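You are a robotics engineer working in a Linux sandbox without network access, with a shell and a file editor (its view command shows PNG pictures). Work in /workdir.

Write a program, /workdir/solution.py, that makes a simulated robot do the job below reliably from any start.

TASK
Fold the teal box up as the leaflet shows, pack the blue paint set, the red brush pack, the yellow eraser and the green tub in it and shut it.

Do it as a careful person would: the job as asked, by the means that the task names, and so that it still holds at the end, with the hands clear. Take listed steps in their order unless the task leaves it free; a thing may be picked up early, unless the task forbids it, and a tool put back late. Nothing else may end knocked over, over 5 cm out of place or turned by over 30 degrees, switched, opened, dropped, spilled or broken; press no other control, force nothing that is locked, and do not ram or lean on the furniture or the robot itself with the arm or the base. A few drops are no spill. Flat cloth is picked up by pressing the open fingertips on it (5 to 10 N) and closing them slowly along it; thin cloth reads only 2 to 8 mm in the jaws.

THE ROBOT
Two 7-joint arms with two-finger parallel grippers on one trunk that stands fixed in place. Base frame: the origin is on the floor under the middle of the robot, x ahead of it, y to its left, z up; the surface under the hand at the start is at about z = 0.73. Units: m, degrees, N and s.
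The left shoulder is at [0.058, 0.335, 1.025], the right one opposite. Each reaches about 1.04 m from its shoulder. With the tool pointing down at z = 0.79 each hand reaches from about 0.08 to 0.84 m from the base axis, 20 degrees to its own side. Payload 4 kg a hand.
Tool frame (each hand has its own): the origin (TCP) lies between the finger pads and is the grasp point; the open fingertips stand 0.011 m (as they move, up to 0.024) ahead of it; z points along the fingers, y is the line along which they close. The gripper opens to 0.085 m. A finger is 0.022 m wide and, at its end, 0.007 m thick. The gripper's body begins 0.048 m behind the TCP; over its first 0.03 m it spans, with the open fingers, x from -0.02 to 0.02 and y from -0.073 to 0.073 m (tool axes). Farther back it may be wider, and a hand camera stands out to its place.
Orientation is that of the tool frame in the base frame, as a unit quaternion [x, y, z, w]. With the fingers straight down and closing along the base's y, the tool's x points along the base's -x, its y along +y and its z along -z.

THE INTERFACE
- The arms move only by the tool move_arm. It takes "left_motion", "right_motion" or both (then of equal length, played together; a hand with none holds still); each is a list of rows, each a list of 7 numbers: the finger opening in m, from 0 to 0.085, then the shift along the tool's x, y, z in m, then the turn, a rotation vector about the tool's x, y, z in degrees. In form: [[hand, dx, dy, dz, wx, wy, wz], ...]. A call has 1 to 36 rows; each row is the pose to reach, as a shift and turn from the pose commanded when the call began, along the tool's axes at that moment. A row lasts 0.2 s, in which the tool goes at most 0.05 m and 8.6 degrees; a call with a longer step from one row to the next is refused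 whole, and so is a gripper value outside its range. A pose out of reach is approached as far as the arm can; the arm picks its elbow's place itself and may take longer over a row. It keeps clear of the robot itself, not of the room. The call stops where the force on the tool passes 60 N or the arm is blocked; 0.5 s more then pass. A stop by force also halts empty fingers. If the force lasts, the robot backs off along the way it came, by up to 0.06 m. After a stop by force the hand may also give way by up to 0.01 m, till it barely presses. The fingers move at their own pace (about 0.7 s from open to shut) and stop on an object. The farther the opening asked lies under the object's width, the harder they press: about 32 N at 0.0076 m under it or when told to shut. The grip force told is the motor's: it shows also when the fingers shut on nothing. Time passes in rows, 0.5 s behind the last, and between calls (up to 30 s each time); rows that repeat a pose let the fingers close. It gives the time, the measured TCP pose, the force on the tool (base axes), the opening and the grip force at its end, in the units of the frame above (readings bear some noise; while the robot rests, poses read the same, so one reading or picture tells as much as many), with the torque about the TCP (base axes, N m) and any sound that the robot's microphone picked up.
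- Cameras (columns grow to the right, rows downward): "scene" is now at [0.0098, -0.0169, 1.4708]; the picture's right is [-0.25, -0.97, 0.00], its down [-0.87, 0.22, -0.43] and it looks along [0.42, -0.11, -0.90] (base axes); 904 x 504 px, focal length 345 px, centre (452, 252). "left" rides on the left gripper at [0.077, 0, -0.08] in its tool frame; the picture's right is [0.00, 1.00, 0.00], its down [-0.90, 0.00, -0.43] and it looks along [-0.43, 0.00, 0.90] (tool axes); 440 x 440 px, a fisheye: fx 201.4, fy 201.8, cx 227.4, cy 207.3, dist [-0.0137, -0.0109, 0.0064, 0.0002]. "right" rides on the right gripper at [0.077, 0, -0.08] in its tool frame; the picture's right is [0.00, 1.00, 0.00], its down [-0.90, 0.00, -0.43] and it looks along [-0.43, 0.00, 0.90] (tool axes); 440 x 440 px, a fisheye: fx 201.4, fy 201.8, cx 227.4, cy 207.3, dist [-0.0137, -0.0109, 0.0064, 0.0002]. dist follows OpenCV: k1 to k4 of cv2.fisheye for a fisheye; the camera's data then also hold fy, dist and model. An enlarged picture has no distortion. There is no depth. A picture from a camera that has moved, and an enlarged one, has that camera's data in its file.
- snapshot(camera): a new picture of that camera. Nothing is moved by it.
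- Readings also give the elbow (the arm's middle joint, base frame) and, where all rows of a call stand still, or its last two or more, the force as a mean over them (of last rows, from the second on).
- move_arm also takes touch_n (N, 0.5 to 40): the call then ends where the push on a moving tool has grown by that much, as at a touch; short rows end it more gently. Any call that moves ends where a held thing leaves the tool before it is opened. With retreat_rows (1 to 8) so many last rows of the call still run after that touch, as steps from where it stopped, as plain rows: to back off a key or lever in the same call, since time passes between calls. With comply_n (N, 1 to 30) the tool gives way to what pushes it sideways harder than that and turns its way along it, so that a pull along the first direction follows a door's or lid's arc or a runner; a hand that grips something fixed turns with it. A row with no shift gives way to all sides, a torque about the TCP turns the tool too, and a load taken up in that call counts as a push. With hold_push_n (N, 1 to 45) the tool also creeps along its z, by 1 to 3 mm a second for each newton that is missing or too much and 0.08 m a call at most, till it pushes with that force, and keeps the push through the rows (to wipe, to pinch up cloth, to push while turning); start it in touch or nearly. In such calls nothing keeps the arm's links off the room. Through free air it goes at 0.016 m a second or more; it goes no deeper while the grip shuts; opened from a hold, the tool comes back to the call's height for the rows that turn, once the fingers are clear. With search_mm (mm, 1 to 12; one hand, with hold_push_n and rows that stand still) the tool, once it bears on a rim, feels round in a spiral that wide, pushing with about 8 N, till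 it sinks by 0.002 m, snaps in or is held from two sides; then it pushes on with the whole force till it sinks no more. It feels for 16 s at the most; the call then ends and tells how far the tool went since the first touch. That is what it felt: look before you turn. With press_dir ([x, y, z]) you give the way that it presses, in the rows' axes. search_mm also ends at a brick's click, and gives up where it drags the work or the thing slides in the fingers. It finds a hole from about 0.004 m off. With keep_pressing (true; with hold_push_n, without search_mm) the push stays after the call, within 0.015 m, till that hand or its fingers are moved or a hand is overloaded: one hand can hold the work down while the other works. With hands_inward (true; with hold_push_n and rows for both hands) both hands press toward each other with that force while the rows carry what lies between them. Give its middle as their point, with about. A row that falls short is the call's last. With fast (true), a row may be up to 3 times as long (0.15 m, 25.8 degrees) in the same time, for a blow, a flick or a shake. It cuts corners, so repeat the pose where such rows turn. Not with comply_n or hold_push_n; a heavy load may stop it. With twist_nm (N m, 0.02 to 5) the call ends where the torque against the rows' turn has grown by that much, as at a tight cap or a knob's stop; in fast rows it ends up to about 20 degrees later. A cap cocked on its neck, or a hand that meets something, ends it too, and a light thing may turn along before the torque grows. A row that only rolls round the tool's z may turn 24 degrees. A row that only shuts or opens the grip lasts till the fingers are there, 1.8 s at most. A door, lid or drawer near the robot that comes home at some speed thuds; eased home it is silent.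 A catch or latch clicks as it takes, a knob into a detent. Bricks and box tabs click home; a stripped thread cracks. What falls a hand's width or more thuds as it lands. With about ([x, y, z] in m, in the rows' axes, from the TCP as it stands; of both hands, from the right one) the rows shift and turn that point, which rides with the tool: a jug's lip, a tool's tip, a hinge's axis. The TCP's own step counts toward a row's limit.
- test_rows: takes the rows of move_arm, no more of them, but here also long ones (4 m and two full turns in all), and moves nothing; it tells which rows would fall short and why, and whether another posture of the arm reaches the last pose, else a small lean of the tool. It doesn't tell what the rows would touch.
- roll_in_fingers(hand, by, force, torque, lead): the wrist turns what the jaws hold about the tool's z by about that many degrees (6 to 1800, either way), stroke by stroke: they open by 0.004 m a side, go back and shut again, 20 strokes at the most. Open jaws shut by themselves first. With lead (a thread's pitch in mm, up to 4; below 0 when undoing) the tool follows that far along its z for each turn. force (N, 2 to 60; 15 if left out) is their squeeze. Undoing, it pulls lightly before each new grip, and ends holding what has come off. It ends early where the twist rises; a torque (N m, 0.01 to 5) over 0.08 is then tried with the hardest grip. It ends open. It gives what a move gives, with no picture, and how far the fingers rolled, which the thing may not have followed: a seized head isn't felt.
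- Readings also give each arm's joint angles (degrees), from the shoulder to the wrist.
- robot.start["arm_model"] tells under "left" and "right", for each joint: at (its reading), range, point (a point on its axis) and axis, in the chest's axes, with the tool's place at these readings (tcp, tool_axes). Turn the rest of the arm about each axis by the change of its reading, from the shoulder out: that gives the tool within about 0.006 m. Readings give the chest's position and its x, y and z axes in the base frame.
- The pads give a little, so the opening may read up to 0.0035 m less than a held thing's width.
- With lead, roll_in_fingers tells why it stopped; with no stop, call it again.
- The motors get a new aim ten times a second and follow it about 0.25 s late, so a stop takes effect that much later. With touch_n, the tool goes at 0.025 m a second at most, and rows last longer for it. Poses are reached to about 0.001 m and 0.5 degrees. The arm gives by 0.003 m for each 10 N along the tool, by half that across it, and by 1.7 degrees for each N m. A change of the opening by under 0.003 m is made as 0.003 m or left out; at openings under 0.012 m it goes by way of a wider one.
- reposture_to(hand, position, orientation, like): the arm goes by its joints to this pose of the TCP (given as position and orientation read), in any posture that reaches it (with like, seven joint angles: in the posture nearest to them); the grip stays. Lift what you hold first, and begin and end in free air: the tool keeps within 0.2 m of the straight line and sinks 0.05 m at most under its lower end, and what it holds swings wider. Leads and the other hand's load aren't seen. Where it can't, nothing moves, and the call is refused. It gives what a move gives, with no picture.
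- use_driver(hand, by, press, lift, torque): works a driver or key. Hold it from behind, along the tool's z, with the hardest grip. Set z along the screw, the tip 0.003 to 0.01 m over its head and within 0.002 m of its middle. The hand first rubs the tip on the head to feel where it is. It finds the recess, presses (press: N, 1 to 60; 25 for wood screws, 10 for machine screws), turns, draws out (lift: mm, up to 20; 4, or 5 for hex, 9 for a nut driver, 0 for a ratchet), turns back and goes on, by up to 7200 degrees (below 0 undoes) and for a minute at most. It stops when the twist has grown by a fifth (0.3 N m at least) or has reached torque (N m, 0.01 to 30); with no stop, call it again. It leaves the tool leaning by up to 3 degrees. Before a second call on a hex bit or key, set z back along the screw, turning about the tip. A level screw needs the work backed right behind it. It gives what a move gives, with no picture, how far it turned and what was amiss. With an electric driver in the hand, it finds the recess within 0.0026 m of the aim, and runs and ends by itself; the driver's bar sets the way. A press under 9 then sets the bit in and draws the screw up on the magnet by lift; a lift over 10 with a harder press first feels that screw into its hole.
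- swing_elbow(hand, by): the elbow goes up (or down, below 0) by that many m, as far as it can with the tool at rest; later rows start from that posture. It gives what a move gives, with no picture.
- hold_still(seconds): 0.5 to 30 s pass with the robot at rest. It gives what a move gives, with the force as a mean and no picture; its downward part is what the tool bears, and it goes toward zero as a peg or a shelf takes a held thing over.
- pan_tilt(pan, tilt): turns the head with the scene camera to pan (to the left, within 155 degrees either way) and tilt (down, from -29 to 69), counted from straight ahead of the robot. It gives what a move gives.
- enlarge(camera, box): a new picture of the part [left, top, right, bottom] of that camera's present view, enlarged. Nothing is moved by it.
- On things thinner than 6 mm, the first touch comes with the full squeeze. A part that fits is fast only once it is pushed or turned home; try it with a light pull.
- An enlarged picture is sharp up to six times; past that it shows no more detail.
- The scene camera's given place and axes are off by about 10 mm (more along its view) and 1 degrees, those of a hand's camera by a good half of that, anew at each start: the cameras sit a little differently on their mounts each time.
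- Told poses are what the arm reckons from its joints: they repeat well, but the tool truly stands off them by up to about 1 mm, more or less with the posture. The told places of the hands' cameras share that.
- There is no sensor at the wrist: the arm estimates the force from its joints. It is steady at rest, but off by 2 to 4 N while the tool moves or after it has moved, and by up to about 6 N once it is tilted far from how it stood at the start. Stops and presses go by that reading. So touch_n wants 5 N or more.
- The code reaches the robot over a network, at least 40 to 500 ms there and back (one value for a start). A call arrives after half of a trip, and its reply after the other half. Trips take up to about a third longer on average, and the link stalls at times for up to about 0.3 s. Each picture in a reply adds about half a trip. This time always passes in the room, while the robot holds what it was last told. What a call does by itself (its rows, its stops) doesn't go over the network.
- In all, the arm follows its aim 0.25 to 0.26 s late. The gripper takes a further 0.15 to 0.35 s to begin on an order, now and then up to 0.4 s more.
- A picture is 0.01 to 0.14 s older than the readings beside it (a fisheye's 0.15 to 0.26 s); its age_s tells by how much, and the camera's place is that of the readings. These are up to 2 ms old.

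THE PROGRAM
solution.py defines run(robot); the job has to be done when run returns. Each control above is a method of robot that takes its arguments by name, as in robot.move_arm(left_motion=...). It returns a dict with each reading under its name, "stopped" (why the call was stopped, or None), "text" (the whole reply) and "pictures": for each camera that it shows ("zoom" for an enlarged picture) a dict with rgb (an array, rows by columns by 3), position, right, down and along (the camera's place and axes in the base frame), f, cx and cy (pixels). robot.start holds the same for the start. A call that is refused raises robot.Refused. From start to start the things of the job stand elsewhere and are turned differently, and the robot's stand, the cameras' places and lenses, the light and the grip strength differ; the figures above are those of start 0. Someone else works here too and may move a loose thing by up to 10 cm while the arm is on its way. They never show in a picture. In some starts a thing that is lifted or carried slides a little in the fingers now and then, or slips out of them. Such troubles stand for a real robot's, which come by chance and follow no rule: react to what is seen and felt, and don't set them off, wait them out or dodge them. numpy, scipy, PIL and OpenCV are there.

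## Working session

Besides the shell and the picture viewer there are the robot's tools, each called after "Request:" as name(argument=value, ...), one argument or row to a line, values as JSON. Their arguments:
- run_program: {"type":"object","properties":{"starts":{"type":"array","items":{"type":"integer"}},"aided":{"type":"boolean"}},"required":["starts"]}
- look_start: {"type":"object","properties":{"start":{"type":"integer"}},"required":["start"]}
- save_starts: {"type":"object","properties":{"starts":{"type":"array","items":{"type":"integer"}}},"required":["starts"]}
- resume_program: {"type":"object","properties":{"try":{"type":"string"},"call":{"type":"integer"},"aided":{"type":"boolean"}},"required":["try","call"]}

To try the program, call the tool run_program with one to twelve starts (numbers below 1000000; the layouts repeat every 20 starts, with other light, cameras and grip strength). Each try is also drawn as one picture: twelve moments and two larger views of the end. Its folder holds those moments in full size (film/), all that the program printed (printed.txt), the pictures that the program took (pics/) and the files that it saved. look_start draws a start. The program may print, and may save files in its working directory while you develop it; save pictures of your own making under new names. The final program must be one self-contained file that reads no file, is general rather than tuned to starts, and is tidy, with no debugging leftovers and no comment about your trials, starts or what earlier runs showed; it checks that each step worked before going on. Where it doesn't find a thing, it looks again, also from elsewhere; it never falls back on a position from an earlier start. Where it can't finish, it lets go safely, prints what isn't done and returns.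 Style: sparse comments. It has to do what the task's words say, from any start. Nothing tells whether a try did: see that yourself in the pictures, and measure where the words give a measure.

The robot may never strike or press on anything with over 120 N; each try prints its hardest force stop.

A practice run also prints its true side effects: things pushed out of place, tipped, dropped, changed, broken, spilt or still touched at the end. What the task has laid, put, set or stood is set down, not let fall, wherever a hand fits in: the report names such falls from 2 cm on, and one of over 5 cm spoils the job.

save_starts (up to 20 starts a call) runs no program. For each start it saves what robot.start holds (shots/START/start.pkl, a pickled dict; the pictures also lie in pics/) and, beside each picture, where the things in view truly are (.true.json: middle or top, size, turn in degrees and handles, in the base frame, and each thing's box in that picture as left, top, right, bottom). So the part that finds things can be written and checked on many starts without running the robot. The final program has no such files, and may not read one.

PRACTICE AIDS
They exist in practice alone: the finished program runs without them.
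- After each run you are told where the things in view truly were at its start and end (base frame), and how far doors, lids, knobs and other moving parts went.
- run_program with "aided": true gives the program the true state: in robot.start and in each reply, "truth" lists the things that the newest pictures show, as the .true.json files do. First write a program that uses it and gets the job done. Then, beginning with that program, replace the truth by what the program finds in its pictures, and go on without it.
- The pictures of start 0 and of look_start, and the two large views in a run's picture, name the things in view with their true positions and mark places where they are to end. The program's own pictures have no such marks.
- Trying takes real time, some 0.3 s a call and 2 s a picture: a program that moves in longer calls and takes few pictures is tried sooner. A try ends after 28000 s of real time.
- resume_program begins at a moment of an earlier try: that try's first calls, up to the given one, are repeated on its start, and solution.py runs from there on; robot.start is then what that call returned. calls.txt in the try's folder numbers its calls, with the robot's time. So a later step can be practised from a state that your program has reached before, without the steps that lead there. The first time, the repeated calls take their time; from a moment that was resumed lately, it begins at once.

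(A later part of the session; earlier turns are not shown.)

```bash
cd /workdir; cat src/d_job.py | head -520
```

```text
CAM = {'left': 90, 'right': -90}
OTHER = {'left': 'right', 'right': 'left'}
SIDE = {'left': -1, 'right': 1}
END = {'left': 1, 'right': -1}
BACK = np.array([0, -86.6, 1.3])
SHOULDER = {h: np.array([0.06, 0.33 * END[h], 1.025]) for h in HANDS}
LID_FOR_WING = {-1: (39, 12), 1: (43, 14)}
ASIDE = {'left': Pose([0.43, 0.24, 1.04], stance(90), 0.0), 'right': Pose([0.43, -0.42, 1.04], stance(-90), 0.0)}


def strip(wall, top, inner, r=50.2):
    """(Y, Z) of the point r along the inner wall, for these folds of the front strip."""
    p, t = np.array([86.6, 1.3]), 0
    for length, a in ((51.2, wall), (6.7, top), (r, inner)):
        t += a
        p = p + length * np.array([cosd(t), sind(t)])
    return p


def strip_face(wall, top, inner, r):
    t = wall + top + inner
    return strip(wall, top, inner, r) + 1.3 * np.array([sind(t), -cosd(t)])


def ray(t):
    """The direction of a panel behind the floor that is folded up by t in all."""
    return np.array([0, -cosd(t), sind(t)])


def lid_point(back, lid, s):
    return BACK + ray(back) * 51.2 + ray(back + lid) * s


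def axes(y, z):
    return np.column_stack([np.cross(y, z), y, z])


class Pad:
    """Poses for the outer finger's pad, d beyond a crease and z above the table."""

    def __init__(self, box, crease, out, cam):
        self.box, self.crease, self.out, self.R = box, np.array(crease, float), out, stance(cam)
        self.side = np.sign(self.R[:, 1] @ out)

    def __call__(self, d, z, lean=12):
        R = turn(np.cross(EZ, self.out), lean) @ self.R
        return self.box.tip(self.crease + self.out * d + EZ * z, R, 0.03, [0, self.side * 15, 0])

    def angle(self, pose):
        p = self.box.local(pose.p + pose.R @ [0, self.side * pose.w / 2, tip_ahead(pose.w)]) - self.crease
        return np.degrees(np.arctan2(p[2] - 1.3, p @ self.out)) - 2


def pads(box, x, z, y=0, lean=12):
    return {h: Pad(box, (0, y, 0), s * EX, CAM[h])(x, z, lean) for h, s in SIDE.items()}


def on_flap(box, back, lid, flap, w=0.0):
    t = back + lid + flap
    return box.tip(lid_point(back, lid, 163) + ray(t) * 21, axes(-ray(t + 90), -ray(t))).moved(w=w)


def on_wing(box, back, lid, s, a, tilt=25, w=0.0):
    up, inside = ray(back + lid), ray(back + lid + 90)
    out, normal = s * EX * cosd(a) + inside * sind(a), inside * cosd(a) - s * EX * sind(a)
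    z = -(up * cosd(tilt) + out * sind(tilt))
    return box.tip(lid_point(back, lid, 140.3) + s * 77.5 * EX + out * 43 + z * 21, axes(-normal, z)).moved(w=w)


def strain(h, pose):
    """By how many mm the wrist is out of easy reach, or the left one too near the right upper arm."""
    wrist = pose.backed(0.31).p
    reach = np.linalg.norm(wrist - SHOULDER[h])
    over = max(0, reach - 0.695, 0.275 - reach)
    if h == 'left':
        over += max(0, 0.17 - np.linalg.norm(wrist[:2] - [0.11, -0.31])) + max(0, 0.16 - wrist[0])
    return over * 1000


def grip_strain(box, grip):
    return sum(strain(h, q) for h, q in pads(box, 142, 25, *grip).items())


RIM = np.vstack([p.points[::4] for p in PANELS.values()])
ELBOW_ROOM = np.vstack([RIM, [(170, y, 0) for y in (-60, -30, 0)], [(150, y, 0) for y in (-115, 115)], [(0, 213, 0)]])


def workplace(table):
    """Where the blank has room all round, its floor is on the table and both hands reach their work."""
    def cost(box):
        overhang = table.edge + 0.03 - box.world([(-81.5, -86, 0), (-81.5, 86, 0)])[:, 0].min()
        folded_arm = 0.38 - np.linalg.norm((box.o - SHOULDER['right'])[:2])
        return (2 * max(0, 15 - table.room(box.world(ELBOW_ROOM)).min()) + 1000 * max(0, overhang)
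                + sum(strain('right', q) for q in [on_flap(box, 0, 20, 0).backed(0.05)]
                      + [on_wing(box, *lid, s, 0) for s, lid in LID_FOR_WING.items()])
                + 500 * max(0, folded_arm) + grip_strain(box, (35, 12))
                + 40 * np.linalg.norm(box.o[:2] - [0.45, -0.19]) + 0.1 * abs(box.yaw))

    return min((Frame([x, y, table.z], yaw) for x in np.arange(0.38, 0.53, 0.01) for y in np.arange(-0.27, -0.11, 0.015)
                for yaw in range(-12, 13, 3)), key=cost)


def route(table, start, goal, grip):
    """The blank's poses on the way that keeps it clearest of the other things."""
    def way(via, n):
        return [a.toward(b, (i + 1) / n) for a, b in ((start, via), (via, goal)) for i in range(n)]

    def cost(via):
        return (sum(max(0, 15 - table.room(at.world(RIM)).min()) for at in way(via, 4)) + 3 * grip_strain(via, grip)
                + 50 * np.linalg.norm(via.o - middle.o) + 0.05 * abs(via.yaw - middle.yaw))

    middle, shifts = start.toward(goal, 0.5), np.arange(-0.06, 0.061, 0.02)
    return way(min((Frame(middle.o + [x, y, 0], start.toward(goal, t).yaw)
                    for x in shifts for y in shifts for t in (0, 0.5, 1)), key=cost), 10)


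class Job:
    def __init__(self, robot):
        self.robot, self.g, self.eyes = robot, Rig(robot), Eyes(robot)
        self.box, self.table, self.fold = None, None, dict(FLAT)

    def look(self, *names):
        """Finds the box anew and measures the folds named; tells whether the box is still where it was."""
        before, self.box = self.box, self.eyes.find_box(self.box, self.fold, names)
        return self.box.near(before, 8, 4)

    def hand_view(self, h):
        return self.eyes.view(h, self.g.measured(h).R)

    def park(self, *hands):
        paths = {}
        for h in hands or HANDS:
            c = self.g.cmd[h]
            paths[h] = [c.moved(EZ * max(0, self.box.o[2] + 0.11 - c.p[2])),
                        self.box.tip([0, END[h] * 170, 110], stance(CAM[h]), c.w)]
        self.g.go(**paths)
        self.g.sync(*paths)

    def hold(self, h, x, y, lean=20, force=18):
        """Holds the box down by its floor; the arm's give keeps up the push."""
        g = self.g
        at = lambda z: self.box.tip([x, y, CARD + 11 * sind(lean) + z], stance(CAM[h], lean, CAM[h]), 0.05)
        for _ in range(3):
            g.move(h, at(75))
            if self.look():
                break
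        g.move(h, at(7))
        g.sync(h)
        idle = g.force(h)[2]
        g.move(h, at(-8), step=0.005)
        more = np.clip((force / max(g.force(h)[2] - idle, 4) - 1) * max(g.lag(h)[2], 4), -3, 16)
        g.move(h, at(-8 - more), step=0.005)
        if g.lag(h)[2] < 3:
            raise Failed('holding the box down')
        self.look()

    def feel_table(self, box):
        g = self.g
        g.go(right=[box.tip([0, 0, 200], stance(-90)), box.tip([0, 0, 35], stance(-90))])
        if g.go(right=box.tip([0, 0, -30], stance(-90)), step=0.003, touch_n=8):
            raise Failed('feeling the table')
        z = g.measured('right').p[2] - tip_ahead(0) - CARD / 1000
        g.go(right=g.cmd['right'].moved(EZ * 0.2))
        return z

    def survey(self):
        """Finds the blank, feels the table's height and calibrates the cameras on the blank."""
        g = self.g
        g.go(**{h: Pose([0.46, y, 1.04], g.cmd[h].R, 0.0) for h, y in zip(HANDS, (0.22, -0.3))})
        for h in HANDS:
            g.reposture(h, ASIDE[h])
        self.robot.pan_tilt(pan=-10, tilt=60)
        z = self.feel_table(self.eyes.find_blank(0.73))
        for _ in range(3):
            g.go(**ASIDE)
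            box = self.eyes.find_blank(z)
            views = [('scene', self.eyes.zoom(box.world([0, -70, 0]), 400))]
            for h, stands in (('right', ((-10, -40, -220), (-100, -20, -150), (-100, -20, 20), (-10, -60, -60), (80, -20, -60))),
                              ('left', ((0, -40, 90), (-90, -20, 110)))):
                for cam, x, y in stands:
                    place = [np.clip(box.o[0] + x / 1000, 0.39, 0.52), box.o[1] + y / 1000, z + 0.22]
                    g.move(h, Pose(place, stance(cam), 0.0))
                    views.append((h, self.hand_view(h)))
                g.move(h, ASIDE[h])
            self.box = self.eyes.calibrate(box, views[::-1])
            if self.box:
                self.table = Table(self.eyes.view('scene'), z)
                return
        raise Failed('measuring the blank')

    def shove(self):
        """Pushes a blank that lies too near the robot away from it."""
        g = self.g
        at = lambda x, z: self.box.tip([x, -70, z], stance(0, 20, 0), 0.075, [11, 0, 0])
        g.go(**ASIDE)
        g.go(right=[at(-60, 130), at(-145, 25)])
        g.sync('right')
        g.go(right=[at(-145, 0), at(-90, 0), at(-100, 25)], step=0.007)
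        g.go(right=at(0, 130))

    def carry(self, way, grip):
        """Lifts the flat blank between one pad of each hand and takes it along way."""
        g, box = self.g, self.box
        g.both([pads(box, 142, 25, *grip)])
        g.sync()
        g.both([pads(box, 141, -0.5, *grip)], step=0.01)
        g.both([pads(box, 127, -0.5, *grip), pads(box, 124.5, 9, *grip)], step=0.004)
        g.both([pads(at, 124.5, 9, *grip) for at in way], step=0.008, deg=2)
        g.both([pads(way[-1], x, z, *grip) for x, z in ((127, 2), (142, 2), (142, 25))], step=0.006)
        g.both([pads(way[-1], 142, 100, *grip)])
        self.box = way[-1]

    def place_blank(self):
        goal = workplace(self.table)
        for _ in range(7):
            self.look()
            if self.box.near(goal, 10, 3):
                return
            pinched = lambda y: max(0, 12 - self.table.room(self.box.world([(150, y, 0)]))[0])
            grip = min(product((0, 35, -35, 70, -70), (12, 8)), key=lambda k: (
                grip_strain(self.box, k) + grip_strain(goal, k) + pinched(k[0]) + abs(k[0]) / 50 - k[1] / 4))
            if self.box.o[0] < goal.o[0] - 0.02 and grip_strain(self.box, grip) > 12:
                self.shove()
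                continue
            self.g.both([pads(self.box, 142, 100, *grip)])
            if self.look():
                self.carry(route(self.table, self.box, goal, grip), grip)
        self.look()
        if not self.box.near(goal, 30, 8):
            raise Failed('laying the blank straight')

    def crease(self, name, bend, top, most, want, least):
        """Bends a panel to top, and farther each time till it springs back to no less than want."""
        for _ in range(4):
            before = self.fold[name]
            bend(top)
            self.look(name)
            if self.fold[name] >= want or before >= least and top == most:
                break
            if self.fold[name] > 55:
                top = min(top + (want + 3 - self.fold[name]) / 0.7, most)
        if self.fold[name] < least:
            raise Failed('folding the ' + name.rstrip('+-'))

    def crack(self, h, pad, length):
        """Starts a flat panel up by its edge, pushing hard enough along it that the pad can't slip."""
        g, r = self.g, length - 14
        g.move(h, pad(length + 9, 25))
        g.sync(h)
        g.move(h, [pad(length + 8, -0.5), pad(length - 7, -0.5)], step=0.006)
        g.move(h, [pad(r * cosd(a), 2 + r * sind(a)) for a in np.linspace(0, 62, 5)], step=0.003)
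        g.wait(3)
        g.move(h, [pad(length + 9, 35), pad(length + 9, 25)], step=0.015)
        g.sync(h)

    def bend_side(self, h, name, top):
        g, s = self.g, SIDE[h]
        g.move(h, Pad(self.box, [s * 81.5, END[h] * 35, 0], s * EX, CAM[h])(60, 100))
        self.hold(OTHER[h], -s * 18, -END[h] * 55, force=30)
        pad = Pad(self.box, [s * 81.5, END[h] * 35, 0], s * EX, CAM[h])
        edge = lambda a: pad(51.2 * cosd(a) - 7, 1 + 46 * (sind(a) - sind(12)))
        face = lambda a: pad(40 * cosd(a), 1.3 + 40 * sind(a), 15)
        if self.fold[name] < 9:
            self.crack(h, pad, 51.2)
        else:
            g.move(h, [pad(60, 100), pad(60, 30)])
        if self.fold[name] < 55:
            g.move(h, [pad(59, 1), pad(45, 1)], step=0.007)
            g.move(h, [edge(a) for a in (24, 36, 48, 60)], step=0.005)
        aim = top + 6
        g.move(h, [face(a) for a in np.linspace(80, aim, 6)], step=0.008)
        for _ in range(3):
            short = top - pad.angle(g.measured(h))
            if short < 1.5:
                break
            aim = min(aim + 2.2 * short, top + 30)
            g.move(h, face(aim), step=0.005)
        g.wait(10)
        g.move(h, [face(a) for a in np.linspace(aim, 80, 4)[1:]] + [pad(20, 80)], step=0.015)
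        self.park()

    def fold_sides(self):
        for h, name in zip(HANDS, ('side-', 'side+')):
            self.crease(name, lambda top: self.bend_side(h, name, top), 141, 154, 81, 74)

    def bend_ear(self, h, s, top):
        g, e = self.g, END[h]
        R = stance(CAM[h], -12 * s if s == e else 0, 0)

        def at(a, off=0, up=0):
            along, normal = np.array([-s * sind(a), e * cosd(a), 0]), np.array([s * cosd(a), e * sind(a), 0])
            half = 1.3 + abs(normal @ R[:, 0]) * 11 + abs(normal @ R[:, 1]) * 10
            return self.box.tip([s * 81.5, e * 83.3, 14 + up] + along * 36 + normal * (half + off), R)

        g.move(h, [at(-15, 16, 70), at(-15, 16)])
        g.move(h, [at(a) for a in np.linspace(-10, top, 11)], step=0.015)
        g.wait(7)
        g.move(h, [at(a) for a in np.linspace(top, 65, 5)] + [at(65, 0, 70)], step=0.02)
        g.move(h, self.box.tip([0, e * 170, 110], stance(CAM[h])))

    def fold_ear_pair(self, h, names):
        self.hold(OTHER[h], 0, *{'left': (-50, 25, 15), 'right': (28, 25, 15)}[h])
        for name in names:
            self.crease(name, lambda top: self.bend_ear(h, 1 if '+' in name else -1, top),
                        152 if h == 'left' else 158, 168, 80, 70)
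        self.park()

    def straighten_sides(self):
        at = lambda x, z: pads(self.box, x, z, 30)
        self.g.both([at(105, 80), at(105, 38)])
        self.g.both([at(78, 38)] * 3 + [at(105, 38), at(105, 80)], step=0.01)
        self.park()
        self.look('side-', 'side+')

    def fold_ears(self):
        self.fold_ear_pair('left', ('front ear-', 'front ear+'))
        self.fold_ear_pair('right', ('back ear-', 'back ear+'))
        self.look()
        self.straighten_sides()

    def raise_front(self):
        g = self.g
        pad = Pad(self.box, (0, 0, 0), EY, 0)
        g.go(left=pad(204, 90))
        if self.fold['inner'] < 10:
            self.crack('left', Pad(self.box, (0, 141, 0), EY, 0), 53.7)
        g.go(left=[pad(204, 25), pad(202, 2), pad(188, 2)], step=0.007)
        g.go(left=[pad(*strip(1.7 * u, 8 + u, 8 + u) - [6 - 0.3 * u, 12]) for u in (4, 8, 12, 16, 20)], step=0.007)
        g.go(left=[pad(*strip_face(a, b, b, 39), 15) for a, b in ((55, 22), (75, 20), (90, 22))], step=0.007)
        g.go(left=[pad(*strip_face(a, 5, b, 39), 15) for a, b in ((70, 35), (45, 25))] + [pad(175, 80), pad(175, 120)],
             step=0.015)
        g.sync('left')

    def roll_front(self):
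        g, (wall, top, inner) = self.g, (self.fold[n] for n in ('front', 'top', 'inner'))
        edge = lambda p, side, lean=0: self.box.tip([0, *p], stance(90, -lean, 90), 0.05, [side * 11, 0, 0])
        g.go(left=[edge((175, 110), -1), edge((175, 70), -1)])
        g.go(left=[edge(strip_face(a, top + b, inner + c, r), -1)
                   for a, b, c, r in ((wall + 10, 0, 0, 35), (75, 4, 4, 32), (90, 7, 12, 28))], step=0.01)
        # The narrow wall top only folds if it is pushed close to its own crease.
        g.go(left=edge(strip_face(90, top + 7, inner + 12, 10), -1), step=0.007)
        g.go(left=[edge(p, -1) for p in ((77, 62), (74, 57), (71, 52), (69, 47), (68, 42), (68, 38))], step=0.003)
        g.wait(2)
        g.go(left=[edge((84, 53), 1), edge(strip_face(90, 80, 25, 30), 1)], step=0.007)
        for arc in (((45, 33, 5), (60, 36, 10), (75, 38, 13)), ((90, 38, 13), (100, 38, 13)),
                    ((110, 38, 13), (120, 42, 13), (130, 48, 13))):
            g.go(left=[edge(strip_face(90, 88, a, r), 1, lean) for a, r, lean in arc], step=0.005, deg=3)
        g.wait(2)
        g.go(left=[edge((68, 20), 1, 10), edge((62, 30), 1, 0), edge((62, 110), 1, 0)], step=0.01)

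    def seat_front(self):
        """Presses the tabs home; returns the wall's height."""
        g = self.g
        over = lambda z: self.box.tip([0, 82, z], stance(90))
        g.go(left=[over(100), over(62)])
        g.sync('left')
        g.go(left=over(30), step=0.003)
        g.wait(4)
        height = 30 + g.lag('left')[2]
        g.go(left=over(110))
        return height

    def front_stands(self):
        self.park('left')
        self.fold['top'] = 60
        self.look('front', 'inner')
        return self.fold['front'] > 78

    def fold_front(self):
        self.hold('right', 0, -26, 33, 30)
        for _ in range(6):
            if self.fold['front'] < 25:
                self.raise_front()
                self.look('front', 'inner')
                continue
            self.roll_front()
            if self.front_stands() and self.seat_front() < 55.5 and self.front_stands():
                self.fold.update(front=90, top=90, inner=90)
                self.park()
                self.look('back ear-', 'back ear+')
                sprung = [n for n in ('back ear-', 'back ear+') if self.fold[n] < 78]
                if sprung:
                    self.fold_ear_pair('right', sprung)
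                return
        raise Failed('locking the front wall')

    def lid_folds(self):
        return np.array([self.fold[n] for n in ('back', 'lid', 'flap')])

    def pinch(self, pose):
        """Shuts the right hand's fingers; tells whether there is card between them."""
        self.g.go(right=pose.moved(w=0.0))
        return 0.0012 < self.g.measured('right').w < 0.008

    def lift_lid(self):
        """Bends the lid up from the table, so that fingers fit round its flap."""
        g, pad = self.g, Pad(self.box, BACK * EY, -EY, 0)
        arc = lambda a: pad(51 + 199 * cosd(a), 51.2 * sind(min(0.4 * a, 5)) + 199 * sind(a))
        g.go(right=[pad(266, 100), pad(266, 25)])
        g.sync('right')
        g.go(right=[pad(265, -0.5), pad(251, -0.5)], step=0.006)
        g.go(right=[arc(a) for a in range(5, 56, 5)], step=0.012)
        g.wait(2)
        g.go(right=[arc(a) for a in (48, 40, 32, 25)] + [pad(267, 95), pad(287, 150)], step=0.012)

    def swing_back(self):
        g, start = self.g, self.lid_folds()
        q = on_flap(self.box, *start, 0.07)
        g.go(right=q.backed(0.05))
        g.sync('right')
        g.go(right=q, step=0.015)
        if self.pinch(q):
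            g.go(right=[on_flap(self.box, a, 18, -a / 10) for a in np.linspace(start[0] + 10, 98, 10)], step=0.015)
            g.wait(2)
            g.go(right=[on_flap(self.box, a, 12, 0) for a in (85, 72, 60, 50, 42)], step=0.02)
            q = on_flap(self.box, 42, 12, 0, 0.085)
        g.go(right=[q, q, q.backed(0.06)])

    def raise_back(self):
        self.hold('left', 0, 28, 25, 20)
        for _ in range(5):
            if self.fold['back'] + self.fold['lid'] < 15:
                self.lift_lid()
            else:
                self.swing_back()
            self.look('back', 'lid', 'flap')
            if self.fold['back'] > 25:
                return
        raise Failed('raising the back wall')

    def bend_wing(self, name, top):
        g, s, start, rest = self.g, 1 if '+' in name else -1, self.fold[name], self.lid_folds()[:2]
        rest += np.clip(LID_FOR_WING[s] - rest, -4, 4) * (start < 35)
        up, w = self.box.R @ ray(sum(rest)), 0.085 if start < 35 else 0.045
        q = on_wing(self.box, *rest, s, start, w=w)
        g.go(right=[on_wing(self.box, *rest, s, start, 3).moved(up * 0.085, w), q.moved(up * 0.025), q], step=0.025)
        if self.pinch(q):
            g.go(right=[on_wing(self.box, *LID_FOR_WING[s], s, a) for a in np.linspace(start, top, 17)], deg=6)
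            g.wait(12)
            g.go(right=[on_wing(self.box, *LID_FOR_WING[s], s, a) for a in np.linspace(top, 88, 6)])
            q = on_wing(self.box, *LID_FOR_WING[s], s, 88, w=0.035)
        g.go(right=[q, q, q.backed(0.03), q.moved(up * 0.11)], step=0.02)
        g.go(right=on_flap(self.box, 42, 12, 0, 0.085).backed(0.06))
        self.look('back', 'lid', name)

    def bend_flap(self, top):
        g, start = self.g, self.lid_folds()
        q = on_flap(self.box, *start, 0.085 if start[2] < 35 else 0.045)
        g.go(right=[q.backed(0.06), q], step=0.02)
        if self.pinch(q):
            g.go(right=[on_flap(self.box, *start + ([11, 0, top] - start) * t) for t in np.linspace(0, 1, 15)], deg=5)
            g.wait(8)
            g.go(right=[on_flap(self.box, 11 + 29 * t, 0, top + (85 - top) * t) for t in np.linspace(0, 1, 6)])
            q = on_flap(self.box, 40, 0, 85, 0.04)
        g.go(right=[q, q, q.backed(0.07)], step=0.02)
        g.go(right=self.box.tip([0, -330, 300], stance(0), 0.04))
        self.look('back', 'lid', 'flap')

    def fold_lid(self):
        for name in ('wing-', 'wing+'):
            self.crease(name, lambda top: self.bend_wing(name, top), 153, 165, 84, 78)
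        self.crease('flap', self.bend_flap, 140, 150, 70, 60)
        self.park('left')

    def grips(self, good, seen):
        """The poses that take and set down a good: upright, or leaning along it where the reach asks for that."""
        w, z = (seen.size[1] - 3) / 1000, max(6, seen.size[2] - 22)
        upright = good.round and seen.size == good.size
        options = []
        for cam, lean in product(range(0, 360, 30 if upright else 180), (0, -14, 14)):
            q = seen.at.tip([0, 0, z], stance(cam, lean, cam), w)
            p = self.box.tip([*good.place, z + CARD], stance(good.heading, lean, good.heading), w)
            heading, outboard = wrap(seen.at.yaw + cam), max(q.backed(0.31).p[1] + 0.05, q.p[1] + 0.1 * q.R[1, 0])
            options.append((sum(strain('left', pose.moved(EZ * 0.09)) for pose in (q, p)) + abs(lean) * 0.3
                            + max(0, heading - 110) + max(0, -130 - heading) + abs(heading) * 0.01
                            + 500 * max(0, outboard - 0.42), q, p))
        return min(options, key=lambda o: o[0])[1:]

    def locate(self, good):
        """Looks for a good with the scene camera, then with the left hand's from several places."""
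        z = self.box.o[2]
        for centre in ([0.53, 0.2, z], self.box.o):
            seen = self.eyes.find_good(good, self.eyes.zoom(np.array(centre), 430), z)
            if seen:
                return seen
        for x, y in ((0.5, 0.12), (0.45, 0.28), (0.62, 0.2), self.box.o[:2] + [0, 0.05]):
            self.g.go(left=Pose([x, y, z + 0.2], stance(0), 0.08))
            seen = self.eyes.find_good(good, self.hand_view('left'), z)
            if seen:
                return seen
        raise Failed('finding the ' + good.name)

    def holding(self):
        return self.g.measured('left').w > self.g.cmd['left'].w - 0.001 and self.g.last['left_grasp_force'] > 6

    def pick(self, good, seen):
        """Takes a good after a close look at it; returns how it lay, or None."""
        g = self.g
        for _ in range(3):
            q = self.grips(good, seen)[0]
            g.go(left=q.moved(EZ * 0.09, q.w + 0.022))
            before, seen = seen, self.eyes.find_good(good, self.hand_view('left'), self.box.o[2])
            if not seen:
                return None
            if good.round and seen.size == good.size:
                seen.at = Frame(seen.at.o, before.at.yaw)
            if seen.at.near(before.at, 8, 8, 180):
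                break
        q = self.grips(good, seen)[0]
        wide = q.w + (0.01 if self.inside(seen) else 0.022)
        if g.go(left=[q.moved(EZ * 0.05, wide), q.moved(w=wide)], step=0.015) and g.lag('left')[2] < 4:
            g.go(left=q)
            if self.holding():
                return seen
        g.go(left=[q.moved(w=wide)] * 3 + [q.moved(EZ * 0.09, wide)])
        return None

    def put(self, good, seen):
```

```bash
cd /workdir; sed -n 520,600p src/d_job.py; cat src/c_view.py src/c_eyes.py
```

```text
    def put(self, good, seen):
        """Carries the held good to its place and sets it down; tells whether it got there."""
        g = self.g
        self.look()
        q, p = self.grips(good, seen)
        rise = EZ * (self.box.o[2] + 0.066 - seen.at.o[2])
        if not g.go(left=[q.moved(rise), p.moved(EZ * 0.0634)], carrying=True) or not self.holding():
            return False
        self.look()
        p = self.grips(good, seen)[1]
        g.go(left=p.moved(EZ * 0.0634))
        due = Frame(self.box.world([*good.place, 66]), self.box.yaw + good.heading)
        at = self.eyes.find_held(good, self.hand_view('left'), Seen(due, seen.size, 0))
        slid = due.local(at.o)[0]
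        if abs(slid) > 4:
            p = p.moved(due.R[:, 0] * -slid / 1000)
        down = g.go(left=[p.moved(EZ * 0.06), p.moved(EZ * 0.02), p], step=0.012, carrying=True)
        p = g.measured('left').moved(w=p.w + 0.008) if g.lag('left')[2] > 4 else g.cmd['left'].moved(w=p.w + 0.008)
        g.go(left=[p] * 3 + [p.moved(EZ * 0.09)], step=0.02)
        return down

    def inside(self, seen):
        return np.abs(self.box.local(seen.at.o)[:2]).max() < 75

    def in_place(self, good, seen):
        due = Frame(self.box.world([*good.place, 0]), self.box.yaw + good.heading)
        return seen.at.near(due, 10, 180 if good.round else 12, 180)

    def pack(self):
        for good in GOODS:
            seen = None
            for _ in range(5):
                seen = self.pick(good, seen or self.locate(good))
                if seen and self.put(good, seen):
                    seen = self.eyes.find_good(good, self.hand_view('left'), self.box.o[2])
                    if seen and self.in_place(good, seen):
                        break
                else:
                    seen = None
                    self.park('left')
            else:
                raise Failed('packing the ' + good.name)
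            self.park('left')

    def shut(self):
        self.look('back', 'lid', 'flap', 'wing-', 'wing+')
        g, box = self.g, self.box
        push = lambda p, lean: box.tip(p, stance(-90, lean, -90), 0, [-11, 0, 0])
        behind = lambda back, lid, s: lid_point(back, lid, s) - ray(back + lid + 90) * 1.3
        front = lambda y, z: box.tip([0, y, z], stance(90, 35, 90), 0.06, [-11, 0, 0])
        tuck = lambda y, z: box.tip([0, y, z], stance(0, 15, 90), 0.06, [0, -30, 0])
        g.go(left=[front(110, 110), front(100, 38), front(88.5, 38)],
             right=[push([0, -330, 200], 0), push([0, -330, 75], 0)], step=0.02)
        g.go(right=[push(behind(b, a, 163) - EZ * 16, 0) for b, a in ((12, 20), (20, 24), (28, 28), (35, 30))], step=0.015)
        g.go(right=[push(behind(36, 28, 140), 35), push(behind(38, 26, 90), 52), push(behind(42, 22, 15), 52)],
             step=0.015, deg=5)
        g.go(right=[push(behind(b, 20, 8), lean) for b, lean in ((55, 42), (68, 32), (80, 22), (88, 15))]
             + [push(behind(88, 20, 8) + EY * 5, 15)], step=0.008)
        g.wait(4)
        g.go(right=[push(behind(91, a, s), lean)
                    for a, s, lean in ((25, 40, 15), (35, 45, 15), (45, 48, 15), (55, 55, 20), (66, 72, 30))], step=0.008)
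        g.go(left=[front(130, 60), tuck(170, 110), tuck(110, 135)])
        g.go(left=tuck(100, 97), step=0.008)
        g.go(right=[push([0, -70, 110], 30), push([0, -110, 70], 20), push([0, -105, 30], 20), push([0, -88.5, 30], 20)],
             step=0.02)
        g.go(left=[tuck(y, z) for y, z in ((88, 88), (78, 78), (74, 70), (74, 59))], step=0.005)
        g.go(left=[tuck(y, z) for y, z in ((110, 59), (112, 45), (112, 34))], step=0.006)
        g.wait(3)
        g.go(left=[tuck(115, 100), tuck(220, 150)], right=[push([0, -120, 40], 20), push([0, -220, 150], 10)])
        self.look('back', 'lid')


STEPS = (Job.survey, Job.place_blank, Job.fold_sides, Job.fold_ears, Job.fold_front,
         Job.raise_back, Job.fold_lid, Job.pack, Job.shut)


class View:
    """A picture with its camera. error is the camera's turn (degrees) and shift (mm) in its mount's axes."""

    def __init__(self, picture, error, mount=np.eye(3)):
        self.picture, self.mount = picture, mount
        self.rgb = cv2.GaussianBlur(np.asarray(picture['rgb'], np.float32), (0, 0), 0.7)
        self.hsv = cv2.cvtColor(self.rgb, cv2.COLOR_RGB2HSV)
        r, g, b = cv2.split(self.rgb)
        self.chroma = g - r
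        self.teal = np.clip((g - r) / (g + r + 20) * 6 - 0.4, 0, 1)
        self.correct(error)

    def correct(self, error):
        p, M = self.picture, self.mount
        self.eye = p['position'] + M @ error[3:] / 1000
        self.R = M @ Rot.from_rotvec(error[:3], degrees=True).as_matrix() @ M.T @ np.column_stack(
            [p['right'], p['down'], p['along']])

    def project(self, points):
        p, c = self.picture, (points - self.eye) @ self.R
        if p.get('model') == 'fisheye':
            r = np.hypot(c[..., 0], c[..., 1]) + 1e-9
            t = np.arctan2(r, c[..., 2])
            scale = t * np.polyval([*p['dist'][::-1], 1], t * t) / r
        else:
            scale = 1 / np.maximum(c[..., 2], 1e-3)
        return c[..., :2] * scale[..., None] * [p['f'], p.get('fy') or p['f']] + [p['cx'] - 0.5, p['cy'] - 0.5]

    def ground(self, uv, z, guess):
        """The point at height z that is seen at uv."""
        return np.r_[least_squares(lambda p: self.project(np.r_[p, z]) - uv, guess[:2]).x, z]

    def pixels_per_mm(self, point):
        return self.picture['f'] / np.linalg.norm(point - self.eye) / 1000

    @staticmethod
    def sample(image, uv):
        return np.nan_to_num(map_coordinates(image, [uv[..., 1], uv[..., 0]], order=1, cval=np.nan))

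    def edges(self, points, tangents, normals):
        uv = self.project(points)
        n = (self.project(points + tangents * 1e-3) - uv)[:, ::-1] * [1, -1]
        n *= np.sign(np.sum(n * (self.project(points + normals * 1e-3) - uv), 1))[:, None]
        return uv, n / (np.linalg.norm(n, axis=1, keepdims=True) + 1e-9)

    def contrast(self, edges, off):
        """For each edge point: teal off px inside it, and not teal as far outside."""
        uv, n = self.edges(*edges)
        inside = np.all((uv > off) & (uv < np.array(self.teal.shape[::-1]) - off - 1), 1)
        return (self.sample(self.teal, uv - n * off) - self.sample(self.teal, uv + n * off)) * inside

    def match(self, edges, reach):
        """Which edge points have the end of a teal face within reach px, where that is, and across what direction."""
        uv, n = self.edges(*edges)
        s = np.arange(-reach - 2, reach + 2.01, 0.5)
        line = uv[:, None] + s[:, None] * n[:, None]
        chroma, teal = self.sample(self.chroma, line), self.sample(self.teal, line)
        drop = chroma[:, :-4] - chroma[:, 4:]
        valid = (teal[:, :-8] > 0.6) & (np.minimum(teal[:, 6:-2], teal[:, 8:]) < 0.4)
        i = np.argmax(drop[:, 2:-2] * valid * np.exp(-(s[4:-4] / (1.5 * reach)) ** 2), 1)
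        rows = np.arange(len(i))
        a, b, c = (drop[rows, i + k] for k in (1, 2, 3))
        at = s[i + 4] + 0.5 * np.clip((c - a) / np.maximum(4 * b - 2 * a - 2 * c, 1e-3), -1, 1)
        ok = valid[rows, i] & (b > 10) & np.all((line >= 0) & (line <= np.array(self.teal.shape[::-1]) - 1), (1, 2))
        return ok, (uv + at[:, None] * n)[ok], n[ok]

    def search(self, box, fold, panels=PANELS):
        """The box's pose that fits best, on grids of (span mm, step mm, span degrees, step degrees)."""
        for span, step, swing, notch in ((120, 12, 24, 4), (12, 4, 4.5, 1.5)):
            teal = cv2.GaussianBlur(self.teal, (0, 0), 0.4 * step * self.pixels_per_mm(box.o))
            points, _, normals = (a[::3] for a in outline(box, fold, self.eye, panels))
            pairs = np.array([points - normals * step / 1000, points + normals * step / 1000]) - box.o
            grid = np.arange(-span, span + 1, step) / 1000
            places = box.o + np.array([(x, y, 0) for x in grid for y in grid])
            found = []
            for a in np.arange(-swing, swing + 0.1, notch):
                seen = self.sample(teal, self.project(places[:, None, None] + pairs @ turn(EZ, a).T))
                score = np.mean(seen[:, 0] * (1.3 - seen[:, 1]), 1)
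                found.append((score.max(), a, places[score.argmax()]))
            _, a, o = max(found, key=lambda f: f[0])
            box = Frame(o, wrap(box.yaw + a))
        return box

    def scan(self, box, fold, ranges, off):
        """Sets the folds named in ranges to the values there that fit best."""
        names, off = descendants(next(iter(ranges))), max(1.5, off * self.pixels_per_mm(box.o))
        trials = [dict(zip(ranges, values)) for values in product(*ranges.values())]
        fold.update(max(trials, key=lambda t: self.contrast(outline(box, {**fold, **t}, self.eye, names), off).sum()))

    def refine(self, box, fold, names=(), panels=PANELS):
        """Fits the box's pose and the folds named; returns the pose and the number of edge points that agree."""
        start = np.array([0, 0, 0] + [fold[n] for n in names], float)

        def edges(x):
            frame = Frame(box.o + [x[0] / 1000, x[1] / 1000, 0], box.yaw + x[2])
            return frame, outline(frame, {**fold, **dict(zip(names, x[3:]))}, self.eye, panels)

        def misfit(x):
            return np.r_[np.sum((self.project(edges(x)[1][0][ok]) - uv) * n, 1), (x - start) / 10]

        x = start
        for reach in (5, 3, 1.8):
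            ok, uv, n = self.match(edges(x)[1], max(2, round(reach * self.pixels_per_mm(box.o))))
            fit = least_squares(misfit, x, loss='cauchy', f_scale=0.8, max_nfev=12)
            x = fit.x
        fold.update(zip(names, x[3:]))
        return edges(x)[0], int(np.sum(np.abs(fit.fun[:len(uv)]) < 1.2))

    def patches(self, good):
        """The outlines of the largest patches in the good's colour."""
        (low, high), (h, s, v) = good.hues, cv2.split(self.hsv)
        mask = ((h - low) % 360 < high - low) & (s > good.saturation) & (v > 25)
        mask = cv2.morphologyEx(mask.astype(np.uint8), cv2.MORPH_OPEN, np.ones((3, 3)))
        _, labels, stats, _ = cv2.connectedComponentsWithStats(cv2.dilate(mask, np.ones((7, 7))))
        for i in 1 + np.argsort(-stats[1:, 4])[:3]:
            if stats[i, 4] > 150:
                yield cv2.convexHull(np.argwhere((labels == i) & (mask > 0))[:, ::-1].astype(np.int32))[:, 0]

    def surround(self, hull):
        """The shares of grey and of teal around a patch."""
        patch = cv2.fillConvexPoly(np.zeros(self.teal.shape, np.uint8), hull, 1)
        ring = cv2.dilate(patch, np.ones((17, 17))) > cv2.dilate(patch, np.ones((7, 7)))
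        return np.mean(self.hsv[ring, 1] < 0.28), np.mean(self.teal[ring] > 0.6)

    def fit(self, hull, corners, start):
        """The pose on start's level in which corners fill the hull, and the misfit in mm."""
        ways = np.array([(cosd(a), sind(a)) for a in range(0, 360, 10)]).T
        extent, scale = np.max(hull @ ways, 0) + 0.5, self.pixels_per_mm(start.o)
        frame = lambda x: Frame(start.o + [x[0] / 1000, x[1] / 1000, 0], start.yaw + x[2])

        def misfit(x):
            over = (np.max(self.project(frame(x).world(corners)) @ ways, 0) - extent) / scale
            return np.r_[over - np.clip(np.median(over), -1.5, 2.5), x[2] / 200]

        best = least_squares(misfit, np.zeros(3), loss='soft_l1', f_scale=0.7, max_nfev=25)
        return frame(best.x), np.mean(np.abs(best.fun))


def calibrate(box, views):
    """Fits the flat blank's pose and each camera's error to (camera, view) pairs."""
    cameras = list(dict(views))
    spread = np.array([50, 50, 10] + [1, 1, 1, 9, 9, 9] * len(cameras))

    def apply(x):
        for camera, view in views:
            view.correct(x[3:].reshape(-1, 6)[cameras.index(camera)])
        return Frame(box.o + [x[0] / 1000, x[1] / 1000, 0], box.yaw + x[2])

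    def misfit(x):
        points = outline(apply(x), FLAT, box.o + EZ)[0]
        return np.concatenate([np.sum((view.project(points[ok]) - uv) * n, 1)
                               for (_, view), (ok, uv, n) in zip(views, matches)] + [x / spread])

    x = np.zeros(len(spread))
    seen = [view.search(box, FLAT) for _, view in views]
    box = seen[-1]
    for reach in (8, 5, 3, 2):
        matches = [view.match(outline(at, FLAT, view.eye), reach) for (_, view), at in zip(views, seen)]
        fit = least_squares(misfit, x, loss='cauchy', f_scale=reach / 4, x_scale=spread, max_nfev=25)
        x = fit.x
        seen = [apply(x)] * len(views)
    close = np.split(np.abs(fit.fun[:-len(x)]) < 1, np.cumsum([len(m[1]) for m in matches])[:-1])
    return seen[0], dict(zip(cameras, x[3:].reshape(-1, 6))), [int(c.sum()) for c in close]


class Table:
    """The table seen from above: the blank's patch, the front edge, and the room between the other things."""
    CELL, CORNER = 0.005, np.array([0.1, -0.9])

    def __init__(self, view, z):
        cells = np.moveaxis(np.indices((180, 320)), 0, -1) * self.CELL + self.CORNER
        uv = view.project(np.dstack([cells, np.full(cells.shape[:2], z)]))
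        _, labels, stats, _ = cv2.connectedComponentsWithStats((view.sample(view.teal, uv) > 0.6).astype(np.uint8))
        patch = (labels == 1 + np.argmax(np.r_[stats[1:, 4], 0])).astype(np.uint8)
        self.blank, self.z = cells[patch > 0], z
        if len(self.blank) * self.CELL ** 2 < 0.05:
            raise Failed('finding the blank')
        grown = lambda n: cv2.dilate(patch, np.ones((n, n))) > 0
        h, s, v = (view.sample(channel, uv) for channel in cv2.split(view.hsv))
        wood = [np.median(c[grown(15) & ~grown(5)]) for c in (h, s, v)]
        free = grown(5) | (abs(h - wood[0]) < 7) & (abs(s - wood[1]) < 0.14) & (v > 0.6 * wood[2])
        x, ahead = cells[:, 0, 0], abs(cells[0, :, 1]) < 0.35
        self.edge = max(x[(free[:, ahead].mean(1) < 0.5) & (x < self.blank[:, 0].mean() - 0.08)], default=x[0])
        free = cv2.morphologyEx((free | (x < self.edge + 0.02)[:, None]).astype(np.uint8), cv2.MORPH_CLOSE, np.ones((3, 3)))
        distance = lambda m: cv2.distanceTransform(m, cv2.DIST_L2, 5) * self.CELL * 1000
        self.distance = distance(free) - distance(1 - free)

    def room(self, points):
        """The distance in mm from each point to the nearest thing."""
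        return map_coordinates(self.distance, ((points[:, :2] - self.CORNER) / self.CELL).T, order=1, mode='nearest')

    def guesses(self):
        centre = self.blank.mean(0)
        along = np.linalg.svd(self.blank - centre, full_matrices=False)[2][0]
        return [Frame([*(centre + 0.066 * d), self.z], np.degrees(np.arctan2(-d[0], d[1]))) for d in (along, -along)]


class Seen:
    """A good as it lies: the middle of its foot, and its size that way up."""

    def __init__(self, at, size, misfit):
        self.at, self.size, self.misfit = at, size, misfit


class Eyes:
    BOARD = 0.012
    SCANS = {'side': (1.3, np.arange(-4, 125, 1.5)), 'front ear': (1.3, np.arange(-40, 130, 1.5)),
             'back ear': (1.3, np.arange(-40, 130, 1.5)), 'wing': (1.3, np.arange(-8, 125, 1.5)),
             'flap': (2, np.arange(-40, 115, 2)), 'back': (3, np.arange(-2, 100, 4)), 'lid': (3, np.arange(-4, 100, 2)),
             'front': (1.8, np.arange(0, 100, 3)), 'inner': (1.8, np.arange(0, 115, 4))}

    def __init__(self, robot):
        self.robot, self.scene = robot, None
        self.error = {camera: np.zeros(6) for camera in ('scene', *HANDS)}

    def view(self, camera, mount=np.eye(3)):
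        return View(self.robot.snapshot(camera=camera)['pictures'][camera], self.error[camera], mount)

    def zoom(self, centre, half):
        """The scene camera's view of half mm to either side of centre."""
        size = np.array(self.scene.teal.shape[::-1])
        half = np.minimum(half * self.scene.pixels_per_mm(centre) * size / size[0], size / 2)
        middle = np.clip(self.scene.project(centre), half, size - half)
        box = [int(v) for v in (*(middle - half), *(middle + half))]
        return View(self.robot.enlarge(camera='scene', box=box)['pictures']['zoom'], self.error['scene'])

    def find_blank(self, z):
        self.scene = self.view('scene')
        guesses = Table(self.scene, z).guesses()
        return max((self.scene.refine(self.scene.search(b, FLAT), FLAT) for b in guesses), key=lambda f: f[1])[0]

    def calibrate(self, box, views):
        """Returns the blank's pose, or None if the views don't agree on it."""
        box, errors, support = calibrate(box, views)
        if min(support) < 70:
            return None
        self.error = errors
        self.scene.correct(errors['scene'])
        return box

    def find_box(self, box, fold, names):
        """Returns the box's pose and sets the folds named."""
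        known = [n for n in PANELS if not any(n in descendants(m) for m in names)]
        for _ in range(3):
            view = self.zoom(box.world([0, -70, 20]), 400)
            near, support = view.refine(box, fold, (), known)
            far, more = view.refine(view.search(box, fold, known), fold, (), known)
            if more > 1.4 * support + 15 and not far.near(box, 6, 3):
                box = far
                continue
            joint = [pair for pair in (('front', 'inner'), ('back', 'lid')) if set(pair) <= set(names)]
            for group in joint + [(n,) for n in names if n != 'top' and n not in sum(joint, ())]:
                scans = {n: self.SCANS[n.rstrip('+-')] for n in group}
                view.scan(near, fold, {n: scan[1] for n, scan in scans.items()}, scans[group[0]][0])
            box, support = view.refine(near, fold, names)
            if support > 40:
                return box
        raise Failed('finding the box')

    def find_good(self, good, view, table):
        """Looks for the good on the board, the table or the box's floor."""
        found = []
        for hull in view.patches(good):
            grey, teal = view.surround(hull)
            z = table + (CARD / 1000 if teal > 0.3 else self.BOARD if grey > 0.4 else 0)
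            o = view.ground((hull.min(0) + hull.max(0)) / 2, z + good.size[2] / 2000, view.eye + view.R[:, 2] * 0.3)
            for size in good.postures():
                for yaw in (0,) if good.round and size == good.size else (0, 45, 90, 135):
                    at, misfit = view.fit(hull, good.corners(size), Frame([*o[:2], z], yaw))
                    found.append(Seen(at, size, misfit + (size != good.size)))
        best = min(found, key=lambda seen: seen.misfit, default=None)
        return best if best and best.misfit < 4 else None

    def find_held(self, good, view, held):
        """Where the good is in the fingers, near where it should be."""
        fits = [view.fit(hull, good.corners(held.size), held.at) for hull in view.patches(good)]
        at, misfit = min(fits, key=lambda f: f[1], default=(None, np.inf))
        return at if misfit < 4 else held.at
```

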